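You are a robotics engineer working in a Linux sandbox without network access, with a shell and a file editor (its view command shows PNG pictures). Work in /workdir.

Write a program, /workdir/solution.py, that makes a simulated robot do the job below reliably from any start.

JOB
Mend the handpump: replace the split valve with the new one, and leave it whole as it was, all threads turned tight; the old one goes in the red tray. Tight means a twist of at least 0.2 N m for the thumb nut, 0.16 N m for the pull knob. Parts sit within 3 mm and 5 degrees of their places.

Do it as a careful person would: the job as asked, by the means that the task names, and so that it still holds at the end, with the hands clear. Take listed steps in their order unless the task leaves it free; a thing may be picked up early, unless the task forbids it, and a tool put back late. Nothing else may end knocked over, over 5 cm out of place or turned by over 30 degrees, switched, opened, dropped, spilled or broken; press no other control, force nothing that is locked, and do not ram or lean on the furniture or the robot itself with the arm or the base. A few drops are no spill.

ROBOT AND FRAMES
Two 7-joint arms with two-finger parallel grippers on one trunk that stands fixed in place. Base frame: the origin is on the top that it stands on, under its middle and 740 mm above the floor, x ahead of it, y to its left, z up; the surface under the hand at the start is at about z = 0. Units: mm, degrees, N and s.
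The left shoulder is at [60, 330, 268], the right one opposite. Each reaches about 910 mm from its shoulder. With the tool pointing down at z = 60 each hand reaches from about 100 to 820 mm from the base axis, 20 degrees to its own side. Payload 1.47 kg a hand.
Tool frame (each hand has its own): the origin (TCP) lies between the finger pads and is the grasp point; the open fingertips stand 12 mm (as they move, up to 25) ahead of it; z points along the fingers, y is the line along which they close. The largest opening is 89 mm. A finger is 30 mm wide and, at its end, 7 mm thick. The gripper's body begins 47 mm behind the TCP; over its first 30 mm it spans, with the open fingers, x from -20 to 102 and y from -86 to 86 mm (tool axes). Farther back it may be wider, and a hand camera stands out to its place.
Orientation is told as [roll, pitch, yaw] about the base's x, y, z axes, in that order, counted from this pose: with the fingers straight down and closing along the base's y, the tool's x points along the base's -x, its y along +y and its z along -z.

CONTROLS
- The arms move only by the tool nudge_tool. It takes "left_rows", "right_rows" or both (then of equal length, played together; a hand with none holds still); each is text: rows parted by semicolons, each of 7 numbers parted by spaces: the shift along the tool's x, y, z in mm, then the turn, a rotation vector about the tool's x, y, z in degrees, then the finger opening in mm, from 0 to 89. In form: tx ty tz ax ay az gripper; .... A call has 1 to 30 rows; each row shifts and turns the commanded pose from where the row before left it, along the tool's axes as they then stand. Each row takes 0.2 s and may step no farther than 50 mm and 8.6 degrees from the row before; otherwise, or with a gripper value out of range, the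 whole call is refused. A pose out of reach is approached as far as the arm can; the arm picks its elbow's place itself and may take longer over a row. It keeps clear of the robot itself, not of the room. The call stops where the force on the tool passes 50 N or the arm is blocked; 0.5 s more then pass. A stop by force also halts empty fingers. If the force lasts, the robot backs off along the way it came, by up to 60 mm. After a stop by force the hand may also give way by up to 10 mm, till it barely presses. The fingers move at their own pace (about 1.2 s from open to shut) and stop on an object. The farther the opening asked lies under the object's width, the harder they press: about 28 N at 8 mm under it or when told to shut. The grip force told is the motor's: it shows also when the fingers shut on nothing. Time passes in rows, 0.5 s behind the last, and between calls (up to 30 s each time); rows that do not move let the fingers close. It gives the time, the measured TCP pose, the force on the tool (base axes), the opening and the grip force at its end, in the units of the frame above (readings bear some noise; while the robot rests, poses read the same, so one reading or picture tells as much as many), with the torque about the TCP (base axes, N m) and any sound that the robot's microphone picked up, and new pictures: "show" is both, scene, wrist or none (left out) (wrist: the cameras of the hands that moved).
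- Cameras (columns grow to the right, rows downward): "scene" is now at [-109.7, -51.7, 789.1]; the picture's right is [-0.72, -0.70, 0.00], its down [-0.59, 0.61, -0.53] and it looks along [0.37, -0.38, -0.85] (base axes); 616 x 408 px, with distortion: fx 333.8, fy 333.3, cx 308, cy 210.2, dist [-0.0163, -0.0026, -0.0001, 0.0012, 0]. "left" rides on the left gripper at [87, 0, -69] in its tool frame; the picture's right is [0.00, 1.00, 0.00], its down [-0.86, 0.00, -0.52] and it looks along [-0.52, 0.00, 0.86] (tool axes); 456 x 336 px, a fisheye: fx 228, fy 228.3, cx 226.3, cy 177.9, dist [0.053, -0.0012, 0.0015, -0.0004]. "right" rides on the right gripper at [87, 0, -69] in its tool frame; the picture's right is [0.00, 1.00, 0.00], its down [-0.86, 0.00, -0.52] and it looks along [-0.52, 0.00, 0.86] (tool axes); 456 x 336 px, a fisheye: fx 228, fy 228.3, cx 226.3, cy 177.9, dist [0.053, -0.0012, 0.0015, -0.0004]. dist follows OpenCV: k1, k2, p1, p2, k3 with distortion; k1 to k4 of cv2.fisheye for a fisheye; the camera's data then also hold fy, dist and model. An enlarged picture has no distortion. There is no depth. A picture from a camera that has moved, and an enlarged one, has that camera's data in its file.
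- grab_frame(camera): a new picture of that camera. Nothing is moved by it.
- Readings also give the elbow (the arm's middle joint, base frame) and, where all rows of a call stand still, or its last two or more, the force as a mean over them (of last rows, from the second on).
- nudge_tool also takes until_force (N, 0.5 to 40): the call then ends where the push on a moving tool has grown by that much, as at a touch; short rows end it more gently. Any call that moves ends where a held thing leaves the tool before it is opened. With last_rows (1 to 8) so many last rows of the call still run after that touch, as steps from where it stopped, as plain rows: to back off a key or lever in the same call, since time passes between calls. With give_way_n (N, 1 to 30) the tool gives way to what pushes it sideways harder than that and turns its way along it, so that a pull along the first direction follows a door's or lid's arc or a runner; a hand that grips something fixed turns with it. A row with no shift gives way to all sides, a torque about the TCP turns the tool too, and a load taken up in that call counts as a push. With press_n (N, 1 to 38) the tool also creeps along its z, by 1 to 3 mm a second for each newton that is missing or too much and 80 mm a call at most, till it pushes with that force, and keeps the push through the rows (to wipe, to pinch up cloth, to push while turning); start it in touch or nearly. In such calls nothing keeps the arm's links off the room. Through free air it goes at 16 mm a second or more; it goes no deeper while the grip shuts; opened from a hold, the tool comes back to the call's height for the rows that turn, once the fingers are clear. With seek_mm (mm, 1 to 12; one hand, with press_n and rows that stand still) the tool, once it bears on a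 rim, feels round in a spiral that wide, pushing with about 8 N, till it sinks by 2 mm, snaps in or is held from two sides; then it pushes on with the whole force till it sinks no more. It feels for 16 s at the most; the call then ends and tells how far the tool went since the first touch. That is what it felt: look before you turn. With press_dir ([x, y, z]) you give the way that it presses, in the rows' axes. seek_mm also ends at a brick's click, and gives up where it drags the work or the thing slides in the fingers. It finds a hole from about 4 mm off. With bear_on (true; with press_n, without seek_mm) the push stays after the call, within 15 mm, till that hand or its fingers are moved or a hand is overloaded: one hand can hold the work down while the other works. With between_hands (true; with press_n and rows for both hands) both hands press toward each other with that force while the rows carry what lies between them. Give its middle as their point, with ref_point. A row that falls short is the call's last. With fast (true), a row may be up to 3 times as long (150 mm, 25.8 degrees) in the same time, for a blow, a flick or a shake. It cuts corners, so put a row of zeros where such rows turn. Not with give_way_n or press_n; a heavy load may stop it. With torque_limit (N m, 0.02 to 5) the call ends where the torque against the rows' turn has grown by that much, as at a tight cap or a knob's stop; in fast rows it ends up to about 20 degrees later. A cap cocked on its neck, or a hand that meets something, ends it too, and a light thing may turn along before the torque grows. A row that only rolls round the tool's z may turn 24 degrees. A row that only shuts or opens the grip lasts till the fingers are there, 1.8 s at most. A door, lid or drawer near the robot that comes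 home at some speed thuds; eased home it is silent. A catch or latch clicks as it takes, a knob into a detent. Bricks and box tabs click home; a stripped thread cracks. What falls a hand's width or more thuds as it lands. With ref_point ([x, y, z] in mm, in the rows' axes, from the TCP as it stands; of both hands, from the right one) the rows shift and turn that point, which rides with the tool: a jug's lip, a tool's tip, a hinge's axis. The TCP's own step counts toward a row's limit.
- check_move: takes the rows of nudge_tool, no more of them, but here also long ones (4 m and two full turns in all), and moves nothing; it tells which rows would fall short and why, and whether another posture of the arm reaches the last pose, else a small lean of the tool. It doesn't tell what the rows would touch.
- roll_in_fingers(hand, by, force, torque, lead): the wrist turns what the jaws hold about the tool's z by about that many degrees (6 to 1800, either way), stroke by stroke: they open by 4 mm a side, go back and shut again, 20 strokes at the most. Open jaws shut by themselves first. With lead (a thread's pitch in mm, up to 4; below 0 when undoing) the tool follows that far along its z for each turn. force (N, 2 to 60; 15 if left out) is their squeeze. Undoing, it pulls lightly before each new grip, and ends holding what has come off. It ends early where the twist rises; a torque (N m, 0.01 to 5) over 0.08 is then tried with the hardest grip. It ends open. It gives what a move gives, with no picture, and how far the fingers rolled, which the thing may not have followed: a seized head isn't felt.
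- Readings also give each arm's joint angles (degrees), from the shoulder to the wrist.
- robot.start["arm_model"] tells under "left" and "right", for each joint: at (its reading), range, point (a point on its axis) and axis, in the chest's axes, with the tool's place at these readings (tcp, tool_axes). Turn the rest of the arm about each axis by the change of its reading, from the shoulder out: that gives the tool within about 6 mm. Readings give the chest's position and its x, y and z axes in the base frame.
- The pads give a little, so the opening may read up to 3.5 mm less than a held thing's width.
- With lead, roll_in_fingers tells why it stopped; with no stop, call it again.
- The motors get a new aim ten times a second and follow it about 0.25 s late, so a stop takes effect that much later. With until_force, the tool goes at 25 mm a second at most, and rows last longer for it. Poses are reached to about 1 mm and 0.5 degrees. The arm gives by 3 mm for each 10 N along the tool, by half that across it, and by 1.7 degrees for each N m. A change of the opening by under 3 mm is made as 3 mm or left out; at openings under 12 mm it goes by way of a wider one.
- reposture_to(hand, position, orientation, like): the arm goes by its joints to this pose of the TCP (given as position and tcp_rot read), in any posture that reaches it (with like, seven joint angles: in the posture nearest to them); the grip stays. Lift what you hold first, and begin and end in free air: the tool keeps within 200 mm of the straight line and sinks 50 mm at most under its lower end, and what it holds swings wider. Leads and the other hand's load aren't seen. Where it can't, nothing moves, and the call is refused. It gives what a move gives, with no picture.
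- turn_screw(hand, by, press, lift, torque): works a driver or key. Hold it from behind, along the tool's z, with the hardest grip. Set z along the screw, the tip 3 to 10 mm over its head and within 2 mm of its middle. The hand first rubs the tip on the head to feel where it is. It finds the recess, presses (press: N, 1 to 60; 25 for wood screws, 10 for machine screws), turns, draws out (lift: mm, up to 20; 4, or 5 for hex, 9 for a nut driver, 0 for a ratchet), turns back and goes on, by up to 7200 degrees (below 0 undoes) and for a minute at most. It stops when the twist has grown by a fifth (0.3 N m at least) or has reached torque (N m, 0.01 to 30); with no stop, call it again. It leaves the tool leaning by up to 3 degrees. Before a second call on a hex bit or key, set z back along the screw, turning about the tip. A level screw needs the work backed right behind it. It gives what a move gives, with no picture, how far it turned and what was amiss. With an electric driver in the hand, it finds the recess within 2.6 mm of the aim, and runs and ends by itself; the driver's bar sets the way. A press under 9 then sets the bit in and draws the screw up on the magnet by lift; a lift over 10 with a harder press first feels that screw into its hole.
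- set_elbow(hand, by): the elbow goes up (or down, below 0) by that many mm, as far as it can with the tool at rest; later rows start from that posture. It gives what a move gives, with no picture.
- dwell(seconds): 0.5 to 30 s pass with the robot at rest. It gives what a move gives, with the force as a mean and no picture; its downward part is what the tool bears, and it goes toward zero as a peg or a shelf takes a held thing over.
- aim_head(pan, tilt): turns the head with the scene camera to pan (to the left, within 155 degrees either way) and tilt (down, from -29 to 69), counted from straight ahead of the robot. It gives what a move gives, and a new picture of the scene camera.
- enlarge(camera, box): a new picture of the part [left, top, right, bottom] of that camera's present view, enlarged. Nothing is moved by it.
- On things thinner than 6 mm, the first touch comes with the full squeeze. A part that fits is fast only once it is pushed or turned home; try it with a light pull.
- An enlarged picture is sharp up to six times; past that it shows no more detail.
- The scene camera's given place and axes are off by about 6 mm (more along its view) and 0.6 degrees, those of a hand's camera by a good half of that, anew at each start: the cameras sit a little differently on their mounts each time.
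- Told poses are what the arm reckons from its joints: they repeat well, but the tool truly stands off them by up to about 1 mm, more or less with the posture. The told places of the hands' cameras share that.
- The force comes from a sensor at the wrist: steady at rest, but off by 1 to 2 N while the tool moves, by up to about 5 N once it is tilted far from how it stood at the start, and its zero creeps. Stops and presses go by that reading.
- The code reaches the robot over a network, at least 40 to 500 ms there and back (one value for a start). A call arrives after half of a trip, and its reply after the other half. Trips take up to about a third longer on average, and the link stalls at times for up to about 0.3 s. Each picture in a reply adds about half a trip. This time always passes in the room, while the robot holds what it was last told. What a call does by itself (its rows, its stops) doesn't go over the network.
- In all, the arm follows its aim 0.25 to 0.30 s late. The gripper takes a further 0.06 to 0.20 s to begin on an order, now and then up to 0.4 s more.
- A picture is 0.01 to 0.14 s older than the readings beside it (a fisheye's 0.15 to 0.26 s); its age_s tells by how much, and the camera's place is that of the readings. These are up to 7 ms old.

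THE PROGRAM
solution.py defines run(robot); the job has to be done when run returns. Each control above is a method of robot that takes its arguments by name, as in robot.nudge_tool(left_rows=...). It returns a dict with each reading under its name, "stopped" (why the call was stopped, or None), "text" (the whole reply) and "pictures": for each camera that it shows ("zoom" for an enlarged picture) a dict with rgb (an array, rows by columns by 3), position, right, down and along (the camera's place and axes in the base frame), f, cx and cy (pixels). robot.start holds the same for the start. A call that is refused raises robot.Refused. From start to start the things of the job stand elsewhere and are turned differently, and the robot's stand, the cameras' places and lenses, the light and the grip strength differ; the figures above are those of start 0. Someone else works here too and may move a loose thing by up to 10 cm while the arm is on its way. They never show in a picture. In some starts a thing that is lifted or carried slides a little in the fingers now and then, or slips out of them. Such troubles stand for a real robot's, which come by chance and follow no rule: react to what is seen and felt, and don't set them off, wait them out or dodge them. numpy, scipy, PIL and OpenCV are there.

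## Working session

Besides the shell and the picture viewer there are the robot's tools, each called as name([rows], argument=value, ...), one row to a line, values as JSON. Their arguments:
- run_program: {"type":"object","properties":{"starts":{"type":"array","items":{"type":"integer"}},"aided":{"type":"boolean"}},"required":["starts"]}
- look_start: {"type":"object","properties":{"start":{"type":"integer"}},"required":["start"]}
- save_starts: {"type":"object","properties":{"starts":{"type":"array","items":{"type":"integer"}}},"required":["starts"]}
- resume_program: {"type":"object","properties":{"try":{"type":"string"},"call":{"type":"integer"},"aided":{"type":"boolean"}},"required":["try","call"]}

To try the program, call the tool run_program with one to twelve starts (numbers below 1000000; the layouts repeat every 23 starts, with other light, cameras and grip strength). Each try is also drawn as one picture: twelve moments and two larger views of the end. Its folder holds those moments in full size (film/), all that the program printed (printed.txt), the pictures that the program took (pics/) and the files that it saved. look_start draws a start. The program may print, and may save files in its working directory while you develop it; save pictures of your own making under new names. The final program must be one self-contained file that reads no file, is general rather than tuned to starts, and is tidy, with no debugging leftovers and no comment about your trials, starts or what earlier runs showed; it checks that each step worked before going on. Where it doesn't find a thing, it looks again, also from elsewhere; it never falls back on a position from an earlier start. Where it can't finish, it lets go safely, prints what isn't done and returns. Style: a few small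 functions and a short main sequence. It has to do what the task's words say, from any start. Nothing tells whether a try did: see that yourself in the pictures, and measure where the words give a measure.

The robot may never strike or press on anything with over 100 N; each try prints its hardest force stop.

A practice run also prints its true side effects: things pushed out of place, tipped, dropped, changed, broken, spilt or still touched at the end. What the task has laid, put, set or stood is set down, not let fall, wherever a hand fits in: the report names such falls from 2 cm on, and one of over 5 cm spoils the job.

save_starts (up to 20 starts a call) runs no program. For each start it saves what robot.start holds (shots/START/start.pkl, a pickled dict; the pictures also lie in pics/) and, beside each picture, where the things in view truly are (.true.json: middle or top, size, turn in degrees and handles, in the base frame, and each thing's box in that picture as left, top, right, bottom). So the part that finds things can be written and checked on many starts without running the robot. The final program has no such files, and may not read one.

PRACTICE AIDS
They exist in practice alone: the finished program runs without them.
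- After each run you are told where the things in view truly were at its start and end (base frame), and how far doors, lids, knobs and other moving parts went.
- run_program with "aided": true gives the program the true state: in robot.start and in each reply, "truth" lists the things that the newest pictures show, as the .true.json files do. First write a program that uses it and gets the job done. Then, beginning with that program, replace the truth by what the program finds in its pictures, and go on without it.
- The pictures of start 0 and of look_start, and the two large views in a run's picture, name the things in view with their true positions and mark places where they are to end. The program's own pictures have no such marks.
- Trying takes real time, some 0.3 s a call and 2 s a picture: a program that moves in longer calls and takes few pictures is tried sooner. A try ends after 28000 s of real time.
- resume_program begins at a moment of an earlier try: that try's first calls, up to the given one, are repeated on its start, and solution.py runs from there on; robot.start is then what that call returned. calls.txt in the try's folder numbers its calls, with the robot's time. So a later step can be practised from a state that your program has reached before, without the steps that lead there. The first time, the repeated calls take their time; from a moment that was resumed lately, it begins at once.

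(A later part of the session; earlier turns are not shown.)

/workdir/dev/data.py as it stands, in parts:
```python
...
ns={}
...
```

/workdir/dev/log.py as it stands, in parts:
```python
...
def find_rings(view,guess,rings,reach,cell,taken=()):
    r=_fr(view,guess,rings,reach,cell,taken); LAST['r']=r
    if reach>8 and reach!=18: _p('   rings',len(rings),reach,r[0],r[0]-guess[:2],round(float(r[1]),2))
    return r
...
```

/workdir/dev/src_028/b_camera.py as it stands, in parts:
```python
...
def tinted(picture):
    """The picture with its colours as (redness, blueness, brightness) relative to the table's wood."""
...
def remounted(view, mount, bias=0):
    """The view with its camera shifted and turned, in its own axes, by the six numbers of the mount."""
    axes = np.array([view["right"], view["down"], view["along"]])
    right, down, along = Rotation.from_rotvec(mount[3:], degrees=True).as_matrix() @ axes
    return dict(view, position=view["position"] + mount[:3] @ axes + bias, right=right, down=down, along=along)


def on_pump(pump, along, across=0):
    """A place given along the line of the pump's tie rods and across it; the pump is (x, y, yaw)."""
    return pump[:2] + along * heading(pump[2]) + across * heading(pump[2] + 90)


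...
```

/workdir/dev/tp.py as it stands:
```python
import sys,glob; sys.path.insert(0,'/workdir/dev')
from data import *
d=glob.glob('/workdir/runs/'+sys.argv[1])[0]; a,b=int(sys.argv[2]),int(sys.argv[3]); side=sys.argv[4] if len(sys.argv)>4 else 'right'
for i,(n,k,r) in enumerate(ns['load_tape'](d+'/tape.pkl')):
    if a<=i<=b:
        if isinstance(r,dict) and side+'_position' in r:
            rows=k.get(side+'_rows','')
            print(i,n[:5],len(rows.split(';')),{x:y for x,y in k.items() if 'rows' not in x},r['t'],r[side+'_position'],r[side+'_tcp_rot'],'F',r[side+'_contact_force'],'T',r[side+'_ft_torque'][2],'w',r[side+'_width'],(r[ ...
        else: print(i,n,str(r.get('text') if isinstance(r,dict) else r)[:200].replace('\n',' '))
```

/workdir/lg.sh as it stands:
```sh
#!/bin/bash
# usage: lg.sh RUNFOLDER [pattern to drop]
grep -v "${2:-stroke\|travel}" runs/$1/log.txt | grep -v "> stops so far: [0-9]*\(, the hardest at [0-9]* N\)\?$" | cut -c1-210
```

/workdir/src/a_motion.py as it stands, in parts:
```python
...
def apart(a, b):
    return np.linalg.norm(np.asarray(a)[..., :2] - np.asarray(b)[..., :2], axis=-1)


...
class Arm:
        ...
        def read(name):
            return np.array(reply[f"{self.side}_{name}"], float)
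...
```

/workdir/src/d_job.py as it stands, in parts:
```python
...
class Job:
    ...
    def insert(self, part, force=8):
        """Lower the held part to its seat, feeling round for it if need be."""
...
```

View /workdir/view/a.png

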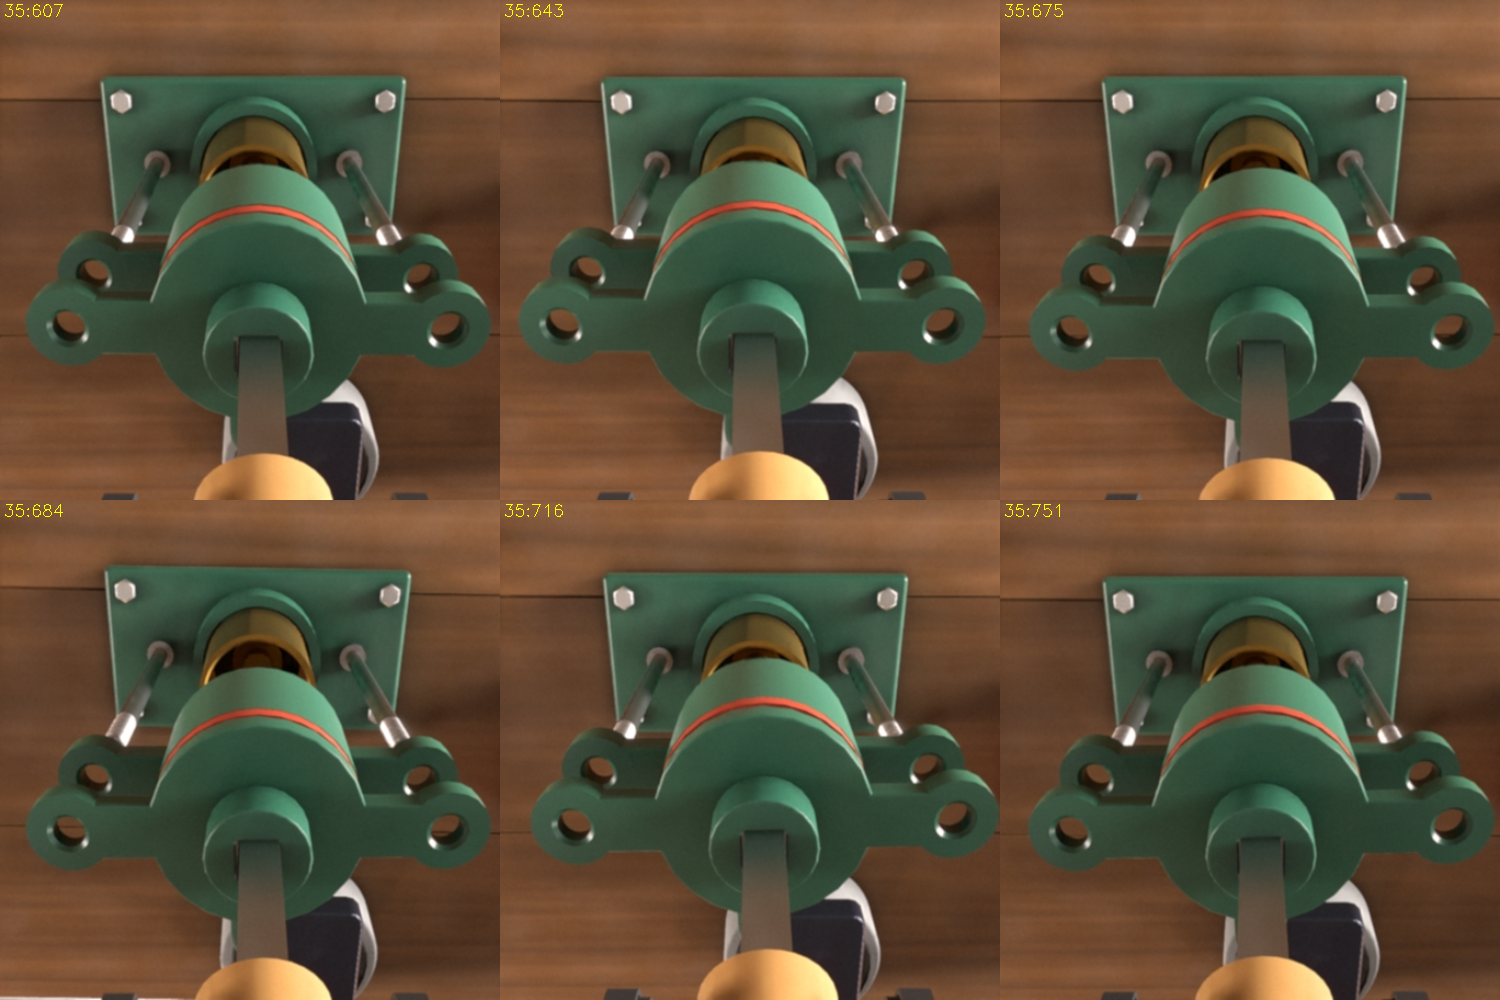

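```bash
cd /workdir; ./lg.sh 037_start44 'stroke' | tail -70; cat dev/data.py
```

```text
1134.9 #818 not seen barrel [265.3 173.4   0. ]
1138.3 #821  travel [265.3 173.4 340.  247.8] J [62. 13.  7. 82. -2. 84.  1.]
1138.3 #823    rings 2 150 [231.6 247.9] [-33.6  74.5] 0.88
1138.3 #849 not seen barrel [231.6 247.9   0. ]
1146.3 #852  travel [265.3 173.4 340.  347.8] J [ 57.  14.  13.  82.  -3.  85. -98.]
1146.3 #854    rings 2 150 [181.6  49.2] [ -83.6 -124.3] 0.66
1158.3 #857  travel [ 180.3   29.1  174.  -123.2] J [ 54. -14.  17. 140.   5.  53.  11.]
1158.3 #859    rings 2 12 [192.5  41.3] [12.2 12.2] 0.14
1158.3 #859 not seen barrel [181.6  49.2   0. ]
1164.0 #862  travel [265.3 173.4 340.  147.8] J [ 50.  14.  22.  82.  -5.  85. 103.]
1164.0 #864    rings 2 150 [199.8  38.5] [ -65.5 -135. ] 0.87
1175.7 #867  travel [ 180.3   29.1  174.  -123.2] J [ 52. -14.  18. 141.   6.  53.  10.]
1175.7 #869    rings 2 12 [192.5  41.3] [12.2 12.2] 0.15
1175.7 #869 not seen barrel [199.8  38.5   0. ]
1179.5 #872  travel [265.3 173.4 260.  247.8] J [51. 14. 19. 95. -5. 72.  3.]
1181.1 #876  travel [265.3 173.4 260.  247.8] J [51. 14. 19. 95. -5. 72.  3.]
1187.1 #881  travel [265.3 173.4 380.  327.8] J [ 45.  17.  29.  72.  -8.  92. -75.]
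1196.7 #886  travel [265.3 173.4 260.  247.8] J [53. 14. 17. 95. -4. 72.  3.]
1201.5 #890  travel [265.3 173.4 380.  167.8] J [60. 16. 10. 72. -3. 92. 82.]
1211.2 #895  travel [265.3 173.4 260.  247.8] J [51. 14. 19. 95. -5. 72.  3.]
1211.2 #896 !! locate the fallen barrel is not seen
1211.2 #896 !! take the fallen barrel is not seen
1225.0 #903  travel [265.3 173.4 146.  247.8] J [ 53.  20.  16. 107.  -7.  55.   5.]
1225.0 #905    rings 2 12 [262.4 174.5] [-2.9  1. ] 0.06
1225.0 #905 not seen barrel [265.3 173.4   0. ]
1228.3 #908  travel [265.3 173.4 340.  247.8] J [53. 14. 18. 82. -4. 85.  3.]
1228.3 #910    rings 2 150 [231.4 247.8] [-33.9  74.3] 0.88
1228.3 #936 not seen barrel [231.4 247.8   0. ]
1237.2 #940  travel [265.3 173.4 340.  347.8] J [ 44.  15.  29.  82.  -7.  85. -95.]
1237.2 #942    rings 2 150 [182.1  49.2] [ -83.1 -124.3] 0.64
1250.4 #946  travel [ 180.3   29.1  174.  -123.2] J [ 41. -16.  30. 140.  10.  54.   7.]
1250.4 #948    rings 2 12 [192.5  38.6] [12.2  9.5] 0.15
1250.4 #948 not seen barrel [182.1  49.2   0. ]
1257.1 #952  travel [265.3 173.4 340.  147.8] J [ 40.  16.  34.  81.  -9.  86. 106.]
1257.1 #954    rings 2 150 [199.8  37.3] [ -65.5 -136.2] 0.84
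1269.7 #958  travel [ 180.3   29.1  174.  -123.2] J [ 39. -16.  31. 141.  10.  53.   6.]
1269.7 #960    rings 2 12 [192.5  41.3] [12.2 12.2] 0.16
1269.7 #960 not seen barrel [199.8  37.3   0. ]
1274.7 #964  travel [265.3 173.4 260.  247.8] J [40. 15. 32. 95. -9. 72.  6.]
1277.2 #969  travel [265.3 173.4 260.  247.8] J [40. 15. 32. 95. -8. 72.  6.]
1283.3 #974  travel [265.3 173.4 380.  327.8] J [ 35.  19.  43.  72. -13.  93. -72.]
1294.1 #980  travel [265.3 173.4 260.  247.8] J [40. 15. 32. 95. -8. 72.  6.]
1299.1 #984  travel [265.3 173.4 380.  167.8] J [50. 16. 23. 73. -6. 92. 84.]
1309.9 #990  travel [265.3 173.4 260.  247.8] J [41. 15. 31. 95. -8. 72.  6.]
1309.9 #991 !! locate the fallen barrel is not seen
1309.9 #991 !! take the fallen barrel is not seen
1324.6 #999  travel [265.3 173.4 146.  247.8] J [ 42.  21.  29. 106. -12.  56.   8.]
1324.6 #1001    rings 2 12 [262.8 173.6] [-2.5  0.1] 0.06
1324.6 #1001 not seen barrel [265.3 173.4   0. ]
1328.9 #1005  travel [265.3 173.4 340.  247.8] J [42. 15. 32. 82. -8. 85.  5.]
1328.9 #1007    rings 2 150 [231.6 247.9] [-33.7  74.5] 0.87
1328.9 #1033 not seen barrel [231.6 247.9   0. ]
1338.0 #1037  travel [265.3 173.4 340.  347.8] J [ 33.  17.  43.  82. -12.  85. -92.]
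1338.0 #1039    rings 2 150 [181.6  49.2] [ -83.6 -124.3] 0.68
1351.2 #1043  travel [ 180.3   29.1  174.  -123.2] J [ 33. -17.  36. 140.  13.  54.   4.]
1351.2 #1045    rings 2 12 [192.5  41.3] [12.2 12.2] 0.15
1351.2 #1045 not seen barrel [181.6  49.2   0. ]
1357.9 #1049  travel [265.3 173.4 340.  147.8] J [ 34.  17.  42.  81. -11.  86. 107.]
1357.9 #1051    rings 2 150 [199.8  38.5] [ -65.5 -135. ] 0.87
1370.8 #1055  travel [ 180.3   29.1  174.  -123.2] J [ 51. -14.  19. 140.   6.  53.  10.]
1370.8 #1057    rings 2 12 [192.5  41.3] [12.2 12.2] 0.14
1370.8 #1057 not seen barrel [199.8  38.5   0. ]
1374.5 #1060  travel [265.3 173.4 260.  247.8] J [50. 14. 20. 95. -5. 72.  3.]
1376.1 #1064  travel [265.3 173.4 260.  247.8] J [50. 14. 20. 95. -5. 72.  3.]
1382.0 #1069  travel [265.3 173.4 380.  327.8] J [ 44.  17.  30.  72.  -8.  92. -75.]
1391.5 #1074  travel [265.3 173.4 260.  247.8] J [49. 14. 22. 95. -6. 72.  4.]
1396.3 #1078  travel [265.3 173.4 380.  167.8] J [57. 16. 14. 72. -4. 92. 82.]
1396.3 #1105 !! locate the arm cannot reach the place
1396.3 #1105 !! take the arm cannot reach the place
1406.9 #1109  travel [265.2 173.1 430.  247.8] J [ 52.  21.  25.  57.  -9. 103.   5.]
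import glob,sys,os,re,pickle
import numpy as np,cv2
ns={}
def lib():
    src=''.join(open(f).read() for f in sorted(glob.glob('/workdir/src/*.py')))+open('/workdir/dev/harness.py').read()
    ns.clear(); exec(compile(src,'solution','exec'),ns); return ns
lib()
def survey(s):
    d=glob.glob(f'/workdir/runs/02[45]_start{s}')[0]
    T=ns['load_tape'](d+'/tape.pkl'); views=[];truth={}
    for n,k,r in T:
        if not isinstance(r,dict): continue
        for t in r.get('truth') or []:
            if 'centre' in t: truth[t['name']]=t
            else: truth.setdefault(t['name'],{**t,'centre':t['top']})
        for c,p in (r.get('pictures') or {}).items():
            p=dict(p,cam=k.get('camera',c),kind=c,reply=r)
            for a in('position','right','down','along'): p[a]=np.array(p[a],float)
            views.append(p)
    return views,truth
```

```bash
cd /workdir; ./lg.sh 037_start44 'stroke' | grep -n "" | sed -n '/took head/,/take the fallen/p' | head -70; python dev/tp.py 037_start44 1005 1034 | cut -c1-330 | head -12
```

```text
31: 510.3 #255 took head [180.4  29.  350.4 179.8] w 39.6 shift 0.28 F [-0.4 -0.3 -7.6]
32: 521.5 #259  travel [ 384.  -200.   180.  -180.2] J [ 36. -21. -13. 145.  -6.  55.  27.]
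33: 526.3 #261   feel 153.0 4 True 166.2 F [ 0.  -0.5 -6.2]
34: 526.3 #261 let go head [ 382.9 -200.5  166.2  179.9] dz 1.2 w 39.6 F [ 0.  -0.5 -6.2] phi -22
35: 546.0 #270  travel [ 180.3   29.1  134.  -123.2] J [ 59. -10.  12. 144.   3.  45.  12.]
36: 554.8 #276 took barrel [ 180.    29.   119.4 -123.2] w 52.0 shift 0.06 F [-0.1  0.  -1.8]
37: 566.1 #280  travel [264. 172.  91. 270.] J [ 61.  23.   7. 110.  -4.  47. -19.]
38: 571.1 #282   feel 64.0 4 True 75.7 F [-0.6 -0.4 -1.7]
39: 571.1 #282 let go barrel [264.4 172.6  75.7 -90.2] dz -0.3 w 52.0 F [-0.6 -0.4 -1.7] phi 22
40: 589.1 #291  travel [ 180.3   29.1   89.  -123.2] J [ 58.  -3.  13. 147.   1.  37.  14.]
41: 598.7 #298 took split valve [ 180.    28.9   73.4 -123.5] w 15.7 shift -0.5 F [ 0.  -0.7  0. ]
42: 603.2 #301  travel [ 192.7 -167.5  260.   230.8] J [ 54. -57.  -2. 154.  -2.  83.   2.]
43: 603.2 #302 patch tray [ 192.8 -169.3    0. ] 145 [([194.0, -170.0, 12.0], -38.0, 0)]
44: 606.7 #306  tuck [ 82. -61. -20. 153. -18.  87.  13.]
45: 615.8 #307  travel [ 192.8 -169.3   54.   240. ] J [ 75. -40. -38. 179. -37.  40.  14.]
46: 620.3 #309   feel 27.0 4 True 38.8 F [-0.4 -0.3  1.4]
47: 620.3 #309 let go split valve [ 193.3 -168.7   38.8 -120.1] dz -0.2 w 15.7 F [-0.4 -0.3  1.4] phi 9
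48: 626.7 #314  travel [ 192.8 -169.3  260.   230.4] J [ 78. -60. -18. 154. -16.  86.  19.]
49: 626.7 #315 patch tray [ 192.7 -169.5    0. ] 140 [([194.0, -170.0, 12.0], -38.0, 0)]
50: 636.5 #322  tuck [130. -65. -10. 148. -10.  97.  16.]
51: 645.5 #323  travel [   4.6 -169.6  105.   289. ] J [132. -72. -32. 181. -32.  71.  24.]
52: 645.5 #325    rings 3 12 [   5.4 -169.5] [0.73 0.15] 0.76
53: 645.5 #325 locate new valve [   5.4 -169.5    0. ] err [ 1.37 -1.47] yaw -69 -68.0 tilt 0
54: 649.3 #329  tuck [127. -66. -27. 180. -27.  66.  49.]
55: 651.8 #330  travel [   7.2 -161.1   65.  -102. ] J [145. -76. -62. 181. -62.  75.  68.]
56: 660.6 #336 took new valve [   7.2 -161.1   49.6 -101.8] w 15.7 shift 8.3 F [0.2 0.1 0.2]
57: 679.4 #342  travel [492. -68.  50. 210.] J [ 161.  -35. -127.  118.  -39.   46.   28.]
58: 684.5 #344   feel 23.0 4 True 34.4 F [ 0.1 -0.4  1.7]
59: 684.5 #344 let go new valve [ 492.6  -69.    34.4 -150.1] dz -0.6 w 15.7 F [ 0.1 -0.4  1.7] phi -1
60: 692.0 #351  travel [485.4 -73.1 105.  211.1] J [ 166.  -21. -132.  120.  -22.   48.   15.]
61: 692.0 #353    rings 3 12 [486.1 -73.2] [ 0.75 -0.07] 0.78
62: 692.0 #353 locate new valve [486.1 -73.2   0. ] err [ 0.14 -1.22] yaw -117 -116.0 tilt 0
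63: 698.3 #359  travel [486.1 -73.2  65.  210. ] J [ 164.  -28. -131.  120.  -31.   45.   23.]
64: 708.1 #366 took new valve [ 486.6  -73.2   50.3 -149.9] w 15.7 shift -0.29 F [ 0.8 -0.4  0.9]
65: 722.8 #370  travel [ 180.2   28.8   79.  -483.1] J [ 90.  -2. -18. 147.  -1.  35.  15.]
66: 729.9 #373   feel 54.0 8 True 59.4 F [-0.2 -1.   2. ]
67: 729.9 #373 let go new valve [ 180.5   28.7   59.4 -123.2] dz 0.4 w 15.7 F [-0.2 -1.   2. ] phi -15
68: 739.0 #378  travel [ 180.3   29.1  129.  -123.2] J [ 85.  -9. -14. 144.  -3.  44.  17.]
69: 739.0 #380    rings 3 12 [180.   27.9] [-0.31 -1.19] 0.8
70: 739.0 #380 locate new valve [180.   27.9  24. ] err [ 1.  -2.1] yaw -90 -89.0 tilt 0
71: 750.3 #387  travel [264.4 172.5 146.  247.9] J [ 84.  19. -18. 107.   7.  55.  -5.]
72: 750.3 #389    rings 2 12 [265.3 173.4] [0.85 0.9 ] 0.89
73: 750.3 #389 locate barrel [265.3 173.4   0. ] err [ 1.25 -1.55] yaw -57 -57.0 tilt 0
74: 756.2 #394  travel [265.3 173.4 106.  269.9] J [ 80.  23. -13. 109.   7.  49. -27.]
75: 761.5 #397 !! take the fingers missed the barrel
76: 768.6 #403  travel [265.3 173.4 146.  247.8] J [ 84.  20. -18. 107.   7.  55.  -5.]
77: 768.6 #405    rings 2 12 [261.2 175.5] [-4.1  2.1] 0.06
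78: 768.6 #405 not seen barrel [265.3 173.4   0. ]
79: 771.9 #408  travel [265.3 173.4 340.  247.8] J [ 85.  14. -20.  82.   5.  85.  -3.]
80: 771.9 #410    rings 2 150 [231.6 248.1] [-33.6  74.6] 0.87
81: 771.9 #436 not seen barrel [231.6 248.1   0. ]
82: 780.0 #439  travel [265.3 173.4 340.  347.8] J [  74.   14.   -7.   82.    2.   85. -101.]
83: 780.0 #441    rings 2 150 [181.9  49.2] [ -83.4 -124.3] 0.68
84: 792.3 #444  travel [ 180.3   29.1  174.  -123.2] J [ 77. -14.  -6. 140.  -2.  53.  16.]
85: 792.3 #446    rings 2 12 [192.5  41.3] [12.2 12.2] 0.16
86: 792.3 #446 not seen barrel [181.9  49.2   0. ]
87: 798.1 #449  travel [265.3 173.4 340.  147.8] J [ 70.  14.  -3.  82.   1.  85. 100.]
88: 798.1 #451    rings 2 150 [199.8  38.5] [ -65.5 -135. ] 0.85
89: 809.9 #454  travel [ 180.3   29.1  174.  -123.2] J [ 77. -14.  -6. 141.  -2.  53.  16.]
90: 809.9 #456    rings 2 12 [192.5  41.3] [12.2 12.2] 0.17
91: 809.9 #456 not seen barrel [199.8  38.5   0. ]
92: 813.6 #459  travel [265.3 173.4 260.  247.8] J [73. 14. -6. 95.  2. 72. -1.]
93: 815.2 #463  travel [265.3 173.4 260.  247.8] J [73. 14. -6. 95.  1. 72. -1.]
94: 820.3 #467  travel [265.3 173.4 380.  327.8] J [ 68.  15.   0.  73.   0.  92. -80.]
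95: 829.8 #472  travel [265.3 173.4 260.  247.8] J [75. 13. -8. 95.  2. 72. -1.]
96: 834.5 #476  travel [265.3 173.4 380.  167.8] J [ 82.  16. -17.  73.   5.  92.  77.]
97: 844.0 #481  travel [265.3 173.4 260.  247.8] J [73. 13. -5. 95.  1. 72. -1.]
98: 844.0 #482 !! locate the fallen barrel is not seen
99: 844.0 #482 !! take the fallen barrel is not seen
1005 set_e 1 {'hand': 'right', 'by': 200} 1328.9 [264.9, 173.3, 339.4] [0.0, 0.0, -112.1] F [0.4, -0.4, 0.9] T -0.02 w 79.6 
1006 grab_frame taken
1007 enlarge 1.69 times; it has an f, cx and cy of its own
1008 check_move right hand would fall short: row 5, 6, 7 (row 5: the arm would meet the other arm; short by 11.0 mm and 1.0 degrees; no clear posture reaches the last pose from here; it does with the tool turned by [
1009 check_move right hand would fall short: row 17, 18, 19 (row 17: the arm would meet the other arm; short by 4.0 mm and 0.0 degrees; no clear posture reaches the last pose from here; it does with the tool turned b
1010 check_move right hand would fall short: row 6, 7, 8 (row 6: the arm would meet the other arm; short by 6.0 mm and 2.0 degrees; no clear posture reaches the last pose from here; it does with the tool turned by [-
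1011 check_move right hand would fall short: row 19, 20 (row 19: the arm would meet the other arm; short by 10.0 mm and 1.0 degrees; no clear posture reaches the last pose from here; it does with the tool turned by [
1012 check_move right hand would fall short: row 10 (row 10: the arm would meet the other arm; short by 104.0 mm and 0.0 degrees; no clear posture reaches the last pose from here; it does with the tool turned by [-6.
1013 check_move right hand would fall short: row 21 (row 21: the arm would meet the other arm; short by 104.0 mm and 0.0 degrees; no clear posture reaches the last pose from here; it does with the tool turned by [-6.
1014 check_move right hand would fall short: row 5, 6, 7 (row 5: the arm would meet the other arm; short by 9.0 mm and 2.0 degrees; no clear posture reaches the last pose from here; it does with the tool turned by [9
1015 check_move right hand would fall short: row 19, 20 (row 19: the arm would meet the other arm; short by 12.0 mm and 1.0 degrees; no clear posture reaches the last pose from here; it does with the tool turned by [
1016 check_move right hand would fall short: row 12, 13 (row 12: the arm would meet the other arm; short by 5.0 mm and 4.0 degrees; no clear posture reaches the last pose from here; it does with the tool turned by [1
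```

```bash
cd /workdir; ./lg.sh 037_start44 'stroke' | head -12; python dev/tp.py 037_start44 1008 1033 | cut -c1-260 | awk 'NR%3==0'; ls runs/037_start44 runs/037_start44/film; python - <<'E'
import sys; sys.path.insert(0,'/workdir/dev')
from data import *
T=ns['load_tape']('/workdir/runs/037_start44/tape.pkl')
for i in (1008,1012,1020,1030): print(T[i][1], T[i][2]['text'])
r=T[1005][2]; print(r['text'])
E
```

```text
  44.5 #24 rest left [ 59.5 689.3 428.8 -89.9]
  61.8 #30  travel [178.1  30.  270.  151.8] J [ 27. -25.  38. 129.  16.  72.  86.]
  66.4 #35  travel [178.1  30.  270.  251.8] J [ 44. -21.  24. 129.   9.  70.  -8.]
  71.0 #40  travel [178.1  30.  270.  351.8] J [  59.  -19.   11.  129.    4.   70. -103.]
  71.0 #60 pump right [179.7  28.9   0. ] 269.9 mount [-0.05 -1.43  1.09 -0.01 -0.15 -0.09] [[0], [0], [-90, 90], [-33, 33, -147]]
  80.8 #65  tuck [120. -66.  -7. 155.  -6.  91.   8.]
  88.1 #66  travel [   4.  -165.6  105.   288.8] J [126. -67. -25. 181. -25.  66.  18.]
  88.1 #68    rings 3 12 [   4.6 -169.6] [ 0.6 -4. ] 0.76
  88.1 #68 locate new valve [   4.6 -169.6    0. ] err [ 0.65 -1.62] yaw -69 -68.0 tilt 0
 103.7 #77  travel [179.7 -23.1 203.5 269.9] J [ 75. -26.  -6. 146.  -3.  60. -18.]
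 113.3 #84   feel 183.5 3 True 187.6 F [-0.3 -0.3  1.1]
 117.7 #87  gauge first thumb nut 0.0 187.5
1010 check_move right hand would fall short: row 6, 7, 8 (row 6: the arm would meet the other arm; short by 6.0 mm and 2.0 degrees; no clear posture reaches the last pose from here; it does with the tool turned by [-
1013 check_move right hand would fall short: row 21 (row 21: the arm would meet the other arm; short by 104.0 mm and 0.0 degrees; no clear posture reaches the last pose from here; it does with the tool turned by [-6.
1016 check_move right hand would fall short: row 12, 13 (row 12: the arm would meet the other arm; short by 5.0 mm and 4.0 degrees; no clear posture reaches the last pose from here; it does with the tool turned by [1
1019 check_move right hand would fall short: row 21, 22 (row 21: the arm would meet the other arm; short by 27.0 mm and 2.0 degrees; no clear posture reaches the last pose from here; it does with the tool turned by [
1022 check_move right hand would fall short: row 12, 13, 14, 15, 16, 17, 18 (row 12: the arm would meet the other arm; short by 5.0 mm and 6.0 degrees; no clear posture reaches the last pose from here; it does with t
1025 check_move right hand would fall short: row 24 (row 24: the arm would meet the other arm; short by 121.0 mm and 0.0 degrees; no clear posture reaches the last pose from here; it does with the tool turned by [-10
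1028 check_move right hand would fall short: row 9 (row 9: the arm would meet the other arm; short by 194.0 mm and 1.0 degrees; no clear posture reaches the last pose from here; it does with the tool turned by [13.0,
1031 check_move right hand would fall short: row 23 (row 23: the arm would meet the other arm; short by 121.0 mm and 0.0 degrees; no clear posture reaches the last pose from here; it does with the tool turned by [15.
runs/037_start44:
calls.txt
film
film.png
log.txt
pics
printed.txt
solution.py
tape.pkl

runs/037_start44/film:
00_0s.png
01_37s.png
02_75s.png
03_131s.png
04_215s.png
05_344s.png
06_475s.png
07_654s.png
08_810s.png
09_1005s.png
10_1176s.png
11_1407s.png
{'right_rows': '0.000 0.000 0.000 0.000 0.000 0.000 80.000; 6.661 -6.096 0.000 0.000 0.000 -0.633 80.000; 13.251 -12.488 0.000 0.000 0.000 -1.266 80.000; 18.834 -18.445 0.000 0.000 0.000 -1.808 80.000; 13.240 -13.211 0.000 0.000 0.000 -1.266 80.000; 6.656 -6.680 0.000 0.000 0.000 -0.633 80.000; -0.000 0.000 193.800 0.000 0.000 0.000 80.000'} right hand would fall short: row 5, 6, 7 (row 5: the arm would meet the other arm; short by 11.0 mm and 1.0 degrees; no clear posture reaches the last pose from here; it does with the tool turned by [4.0, 14.0, 0.0] degrees about the base axes)
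{'right_rows': '0.000 0.000 0.000 0.000 0.000 0.000 80.000; 3.394 -3.079 0.000 0.000 0.000 -2.617 80.000; 7.014 -5.959 0.000 0.000 0.000 -5.233 80.000; 10.664 -7.842 0.000 0.000 0.000 -7.476 80.000; 11.525 -6.726 0.000 0.000 0.000 -7.476 80.000; 12.270 -5.514 0.000 0.000 0.000 -7.476 80.000; 12.888 -4.218 0.000 0.000 0.000 -7.476 80.000; 9.355 -1.959 0.000 0.000 0.000 -5.233 80.000; 4.760 -0.612 0.000 0.000 0.000 -2.617 80.000; -0.000 0.000 193.800 0.000 0.000 0.000 80.000'} right hand would fall short: row 10 (row 10: the arm would meet the other arm; short by 104.0 mm and 0.0 degrees; no clear posture reaches the last pose from here; it does with the tool turned by [-6.0, 14.0, 0.0] degrees about the base axes)
{'right_rows': '0.000 0.000 0.000 0.000 0.000 0.000 80.000; 1.713 -1.548 0.000 0.000 0.000 2.730 80.000; 3.260 -3.283 0.000 0.000 0.000 5.461 80.000; 4.149 -5.175 0.000 0.000 0.000 7.801 80.000; 3.350 -5.755 0.000 0.000 0.000 7.801 80.000; 2.471 -6.213 0.000 0.000 0.000 7.801 80.000; 1.530 -6.537 0.000 0.000 0.000 7.801 80.000; 0.548 -6.718 0.000 0.000 0.000 7.801 80.000; -0.455 -6.753 0.000 0.000 0.000 7.801 80.000; -1.455 -6.638 0.000 0.000 0.000 7.801 80.000; -2.430 -6.376 0.000 0.000 0.000 7.801 80.000; -3.360 -5.970 0.000 0.000 0.000 7.801 80.000; -4.223 -5.430 0.000 0.000 0.000 7.801 80.000; -3.491 -3.340 0.000 0.000 0.000 5.461 80.000; -1.910 -1.487 0.000 0.000 0.000 2.730 80.000; 0.000 -0.000 193.800 0.000 0.000 0.000 80.000'} right hand would fall short: row 16 (row 16: the arm would meet the other arm; short by 120.0 mm and 0.0 degrees; no clear posture reaches the last pose from here; it does with the tool turned by [13.0, -7.0, 0.0] degrees about the base axes)
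{'right_rows': '0.000 0.000 0.000 0.000 0.000 0.000 80.000; 2.052 -1.855 0.000 0.000 0.000 2.578 80.000; 3.911 -3.932 0.000 0.000 0.000 5.156 80.000; 5.002 -6.186 0.000 0.000 0.000 7.366 80.000; 4.086 -6.872 0.000 0.000 0.000 7.366 80.000; 3.076 -7.421 0.000 0.000 0.000 7.366 80.000; 1.993 -7.822 0.000 0.000 0.000 7.366 80.000; 0.859 -8.066 0.000 0.000 0.000 7.366 80.000; -0.303 -8.145 0.000 0.000 0.000 7.366 80.000; -1.471 -8.058 0.000 0.000 0.000 7.366 80.000; -2.619 -7.803 0.000 0.000 0.000 7.366 80.000; -2.593 -5.172 0.000 0.000 0.000 5.156 80.000; -1.546 -2.453 0.000 0.000 0.000 2.578 80.000; 0.000 0.000 193.800 0.000 0.000 0.000 80.000'} right hand would fall short: row 14 (row 14: the arm would meet the other arm; short by 121.0 mm and 0.0 degrees; no clear posture reaches the last pose from here; it does with the tool turned by [15.0, -2.0, 0.0] degrees about the base axes)
t: 1328.9
left_position: [59.8, 689.3, 428.8]
left_tcp_rot: [0.1, -0.1, -89.9]
left_contact_force: [0.8, 0.2, 0.2]
left_ft_torque: [-0.03, 0.12, -0.03]
left_width: 88.7
left_finger_force: 0.0
left_joint angles: [-75.3, -20.0, -11.1, 103.3, -3.7, 96.4, 4.0]
left_elbow: [37.2, 282.8, 561.0]
right_position: [264.9, 173.3, 339.4]
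right_tcp_rot: [0.0, 0.0, -112.1]
right_contact_force: [0.4, -0.4, 0.9]
right_ft_torque: [0.05, 0.07, -0.02]
right_width: 79.6
right_finger_force: 0.1
right_joint angles: [41.9, 15.4, 31.5, 81.6, -8.0, 85.2, 5.2]
right_elbow: [131.9, -229.0, 538.9]
right hand out of reach, approached as far as the arm can: row 1
chest position: [0.2, 0.0, 268.0]
chest axes: [[1.0, 0.0, 0.0], [0.0, 1.0, 0.0], [0.0, 0.0, 1.0]]
head pan, tilt: [5.6, 62.1]
```

```bash
cd /workdir; cat dev/ed.py; cat > dev/c20.py <<'E'
import sys; sys.path.insert(0,'/workdir/dev')
from data import *
# cache the pictures of the hanging head
out=[]
for d in sorted(glob.glob('/workdir/runs/02[78]_start*')+glob.glob('/workdir/runs/037_start*')):
    if not os.path.exists(d+'/tape.pkl'): continue
    log=open(d+'/log.txt').read()
    m=re.findall(r'pump (left|right) \[([^\]]*)\] (\S+) mount \[([^\]]*)\]',log)
    if not m: continue
    side,_,yaw,mount=m[-1]; mount=np.array(mount.split(),float); yaw=float(yaw)
    idx=sorted({int(i) for i in re.findall(r'#(\d+) +rings 1 11',log)})
    if not idx: continue
    T=ns['load_tape'](d+'/tape.pkl')
    for i in idx:
        j=i
        while not(isinstance(T[j][2],dict) and side+'_position' in T[j][2]): j-=1
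        out.append((d[14:],i,T[i][2]['pictures']['zoom'],mount,np.array(T[j][2][side+'_position']),yaw))
pickle.dump(out,open('/workdir/dev/heads.pkl','wb')); print(len(out))
E
python dev/c20.py
```

```text
def sub(f,*pairs):
    f='/workdir/'+f; s=open(f).read()
    for a,b in zip(pairs[::2],pairs[1::2]):
        assert s.count(a)==1,(f,a,s.count(a)); s=s.replace(a,b)
    open(f,'w').write(s)
def between(f,a,b,new):
    """replace from a up to (not including) b"""
    f='/workdir/'+f; s=open(f).read(); assert s.count(a)==1,(a,s.count(a)); i=s.index(a); j=s.index(b,i+1) if b else len(s)
    open(f,'w').write(s[:i]+new+s[j:])
78
```

```bash
cd /workdir; cat > dev/c21.py <<'E'
import sys; sys.path.insert(0,'/workdir/dev')
from data import *
globals().update(ns)
for d,i,pic,mount,pos,yaw in pickle.load(open('/workdir/dev/heads.pkl','rb')):
    v=remounted(tinted(pic),mount); z=pos[2]-144; guess=np.r_[pos[:2],yaw]
    s=''
    for along in (-52,52):
        g=on_pump(guess,along)
        a,sa=find_rings(v,g,[(5.25,z)],11,0.3)
        r,sr=find_rings(v,g,[(5.25,z),(5.25,z+36.5)],14,0.8)
        b,sb=find_rings(v,r,[(5.25,z)],3.5,0.3)
        p,sp=find_rings(v,r,[(5.25,z+36.5)],3.5,0.3)
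        s+=' | old %s %.2f rough %s %.2f new %s %.2f plate %.2f%s'%(np.round(a-g,1),sa,np.round(r-g,1),sr,np.round(b-g,1),sb,sp,' DIFF' if apart(a,b)>.3 else '')
    print(d[4:],i,s)
E
python dev/c21.py | awk 'NR%3==0 || /DIFF/' | cut -c1-220
```

```text
start23 420  | old [2.1 1.7] 0.65 rough [2.2 0.8] 0.70 new [2.1 1.7] 0.65 plate 0.63 | old [2.7 3.2] 0.57 rough [3.7 2.9] 0.71 new [2.6 3.1] 0.58 plate 0.65
start27 418  | old [1.7 3.4] 0.59 rough [2.2 2.5] 0.69 new [1.7 3.4] 0.59 plate 0.58 | old [3.4 6.1] 0.60 rough [3.8 5.3] 0.67 new [3.4 6.2] 0.60 plate 0.70
start29 412  | old [-2.7  3.6] 0.49 rough [-2.2  2.3] 0.65 new [-2.8  3.7] 0.48 plate 0.59 | old [-3.8  3.7] 0.55 rough [-3.9  3.1] 0.77 new [-3.9  3.7] 0.55 plate 0.57
start29 421  | old [-2.5  2.7] 0.48 rough [-1.4  2.7] 0.66 new [-2.5  2.7] 0.48 plate 0.58 | old [-3.4  4.4] 0.52 rough [-3.6  3.7] 0.75 new [-4.7  3.9] 0.52 plate 0.58 DIFF
start29 423  | old [-2.4  2.7] 0.48 rough [-1.4  2.7] 0.66 new [-2.4  2.6] 0.48 plate 0.58 | old [-3.4  4.3] 0.53 rough [-3.6  3.7] 0.75 new [-4.7  4. ] 0.53 plate 0.58 DIFF
start34 415  | old [-1.7  5.9] 0.59 rough [-1.6  5.3] 0.65 new [-1.7  5.9] 0.60 plate 0.58 | old [-2.8  3.8] 0.61 rough [-1.9  3.5] 0.75 new [-2.8  3.8] 0.61 plate 0.63
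start34 423  | old [-2.1  4.8] 0.58 rough [-1.7  4.3] 0.66 new [-2.1  4.8] 0.58 plate 0.63 | old [-3.   2.5] 0.61 rough [-2.   2.6] 0.74 new [-3.   2.6] 0.61 plate 0.62
start38 416  | old [-2.8  3.1] 0.49 rough [-1.9  3.3] 0.65 new [-2.8  3.1] 0.49 plate 0.68 | old [-2.6  4.3] 0.62 rough [-3.1  3.9] 0.79 new [-2.6  4.2] 0.62 plate 0.65
start24 414  | old [2.6 3.8] 0.51 rough [3. 3.] 0.66 new [3.1 2.8] 0.51 plate 0.58 DIFF | old [2.4 4.4] 0.52 rough [3.4 4.1] 0.69 new [2.4 4.4] 0.52 plate 0.63
start24 420  | old [2.9 4.4] 0.50 rough [3.2 3.5] 0.63 new [2.9 4.4] 0.50 plate 0.59 | old [2.8 5. ] 0.51 rough [ -0.8 -14. ] 0.71 new [ -1.1 -14.5] 0.88 plate 0.75 DIFF
start24 422  | old [2.7 4.3] 0.50 rough [3.2 3.5] 0.65 new [2.8 4.3] 0.51 plate 0.57 | old [2.7 4.9] 0.49 rough [ -0.9 -14. ] 0.71 new [ -1.2 -14.6] 0.88 plate 0.74 DIFF
start28 418  | old [3.9 2.1] 0.59 rough [3.6 2. ] 0.64 new [3.5 3.5] 0.59 plate 0.60 DIFF | old [3.9 4.3] 0.54 rough [4.6 3.3] 0.70 new [3.9 4.3] 0.53 plate 0.69
start28 426  | old [3.7 3.6] 0.61 rough [3.8 2.3] 0.66 new [3.7 3.6] 0.61 plate 0.60 | old [4.1 4.5] 0.57 rough [4.7 3.6] 0.70 new [4.1 4.5] 0.57 plate 0.68
start30 430  | old [2.5 3.1] 0.67 rough [2.9 2. ] 0.67 new [2.6 3.1] 0.68 plate 0.59 | old [2.7 4.4] 0.65 rough [3.8 3.7] 0.71 new [2.7 4.3] 0.65 plate 0.66
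start31 424  | old [2.6 3.8] 0.54 rough [3. 3.] 0.68 new [2.6 3.8] 0.54 plate 0.58 | old [4.3 4.7] 0.54 rough [3.6 4.4] 0.68 new [4.3 4.7] 0.54 plate 0.66
start31 438  | old [2.7 4.2] 0.54 rough [3.3 3.4] 0.66 new [2.8 4.2] 0.54 plate 0.57 | old [2.4 4.8] 0.55 rough [3.2 4.1] 0.70 new [2.4 4.8] 0.55 plate 0.63
start32 417  | old [4.7 1.4] 0.63 rough [4.1 1.9] 0.71 new [4.7 1.4] 0.63 plate 0.65 | old [3.1 2.1] 0.55 rough [3.7 2. ] 0.71 new [3.2 2.2] 0.56 plate 0.64
start32 429  | old [5.  1.7] 0.60 rough [4.2 2.1] 0.69 new [4.9 1.6] 0.60 plate 0.63 | old [3.5 2.4] 0.54 rough [4.1 2. ] 0.70 new [3.5 2.3] 0.54 plate 0.64
start33 417  | old [4.4 4.6] 0.62 rough [4.3 4.3] 0.71 new [4.4 4.6] 0.63 plate 0.68 | old [2.7 3.7] 0.65 rough [3.  3.4] 0.69 new [2.7 3.7] 0.66 plate 0.67
start33 430  | old [3.7 4.8] 0.63 rough [3.5 4.5] 0.71 new [3.7 4.9] 0.62 plate 0.69 | old [2.7 4.5] 0.66 rough [3.  4.1] 0.69 new [2.7 4.6] 0.66 plate 0.68
start35 643  | old [-10.9  10.6] 0.81 rough [5.6 0.1] 0.65 new [6.7 1.2] 0.73 plate 0.59 DIFF | old [-10.9  -9.8] 0.83 rough [5.4 0.8] 0.73 new [5.3 1.9] 0.59 plate 0.73 DIFF
start35 684  | old [ 3.6 -0.1] 0.73 rough [ 2.7 -1.2] 0.64 new [ 3.7 -0.1] 0.73 plate 0.59 | old [4.  0.6] 0.58 rough [ 4.5 -0.3] 0.71 new [4.  0.6] 0.58 plate 0.71
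start35 784  | old [ 5.5 -0.9] 0.73 rough [ 4.3 -1.8] 0.63 new [ 5.5 -0.9] 0.74 plate 0.61 | old [ 5.6 -0.2] 0.57 rough [ 5.7 -1.2] 0.71 new [ 5.6 -0.2] 0.57 plate 0.71
start35 819  | old [3.9 0.4] 0.76 rough [ 2.5 -0.7] 0.65 new [3.8 0.5] 0.76 plate 0.61 | old [-10.9 -10.9] 0.57 rough [ 4.7 -0.1] 0.73 new [4.  1.1] 0.56 plate 0.72 DIFF
start37 420  | old [2.6 2.8] 0.60 rough [3. 2.] 0.68 new [2.6 2.8] 0.59 plate 0.62 | old [3.1 4.1] 0.54 rough [3.8 4. ] 0.71 new [3.1 4.1] 0.54 plate 0.71
start37 431  | old [3.4 3.5] 0.60 rough [3.6 2.7] 0.65 new [3.4 3.5] 0.60 plate 0.62 | old [2.5 3.5] 0.53 rough [3.2 3.4] 0.70 new [2.5 3.5] 0.53 plate 0.68
start39 452  | old [2.1 3.4] 0.62 rough [2.4 2.6] 0.69 new [2.2 3.4] 0.62 plate 0.62 | old [3.4 4.1] 0.62 rough [2.7 3.5] 0.71 new [1.9 3.9] 0.63 plate 0.66 DIFF
start39 461  | old [3.2 4.1] 0.61 rough [3.6 2.9] 0.67 new [3.2 4.1] 0.61 plate 0.60 | old [1.8 3.6] 0.61 rough [2.5 3.1] 0.72 new [1.8 3.6] 0.60 plate 0.67
start43 452  | old [-4.9  0.9] 0.45 rough [-4.1  1.5] 0.75 new [-4.9  0.8] 0.45 plate 0.53 | old [-4.6  1.4] 0.46 rough [-4.2  0.6] 0.69 new [-4.7  1.5] 0.46 plate 0.53
start43 456  | old [-5.1  0.7] 0.44 rough [-4.3  1.4] 0.74 new [-5.   0.8] 0.45 plate 0.54 | old [-5.7  0.3] 0.48 rough [-4.4  0.8] 0.68 new [-5.   1.6] 0.48 plate 0.54 DIFF
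start45 407  | old [-4.4 -0.3] 0.46 rough [-3.7  0.5] 0.69 new [-4.4 -0.2] 0.46 plate 0.46 | old [-1.5  0. ] 0.54 rough [-1.7 -0.5] 0.71 new [-1.6  0.1] 0.54 plate 0.51
start45 415  | old [-3.5 -0.7] 0.48 rough [-3.   0.1] 0.70 new [-3.6 -0.7] 0.48 plate 0.48 | old [-2.5 -0.3] 0.51 rough [-2.8 -0.8] 0.70 new [-2.5 -0.3] 0.52 plate 0.55
```

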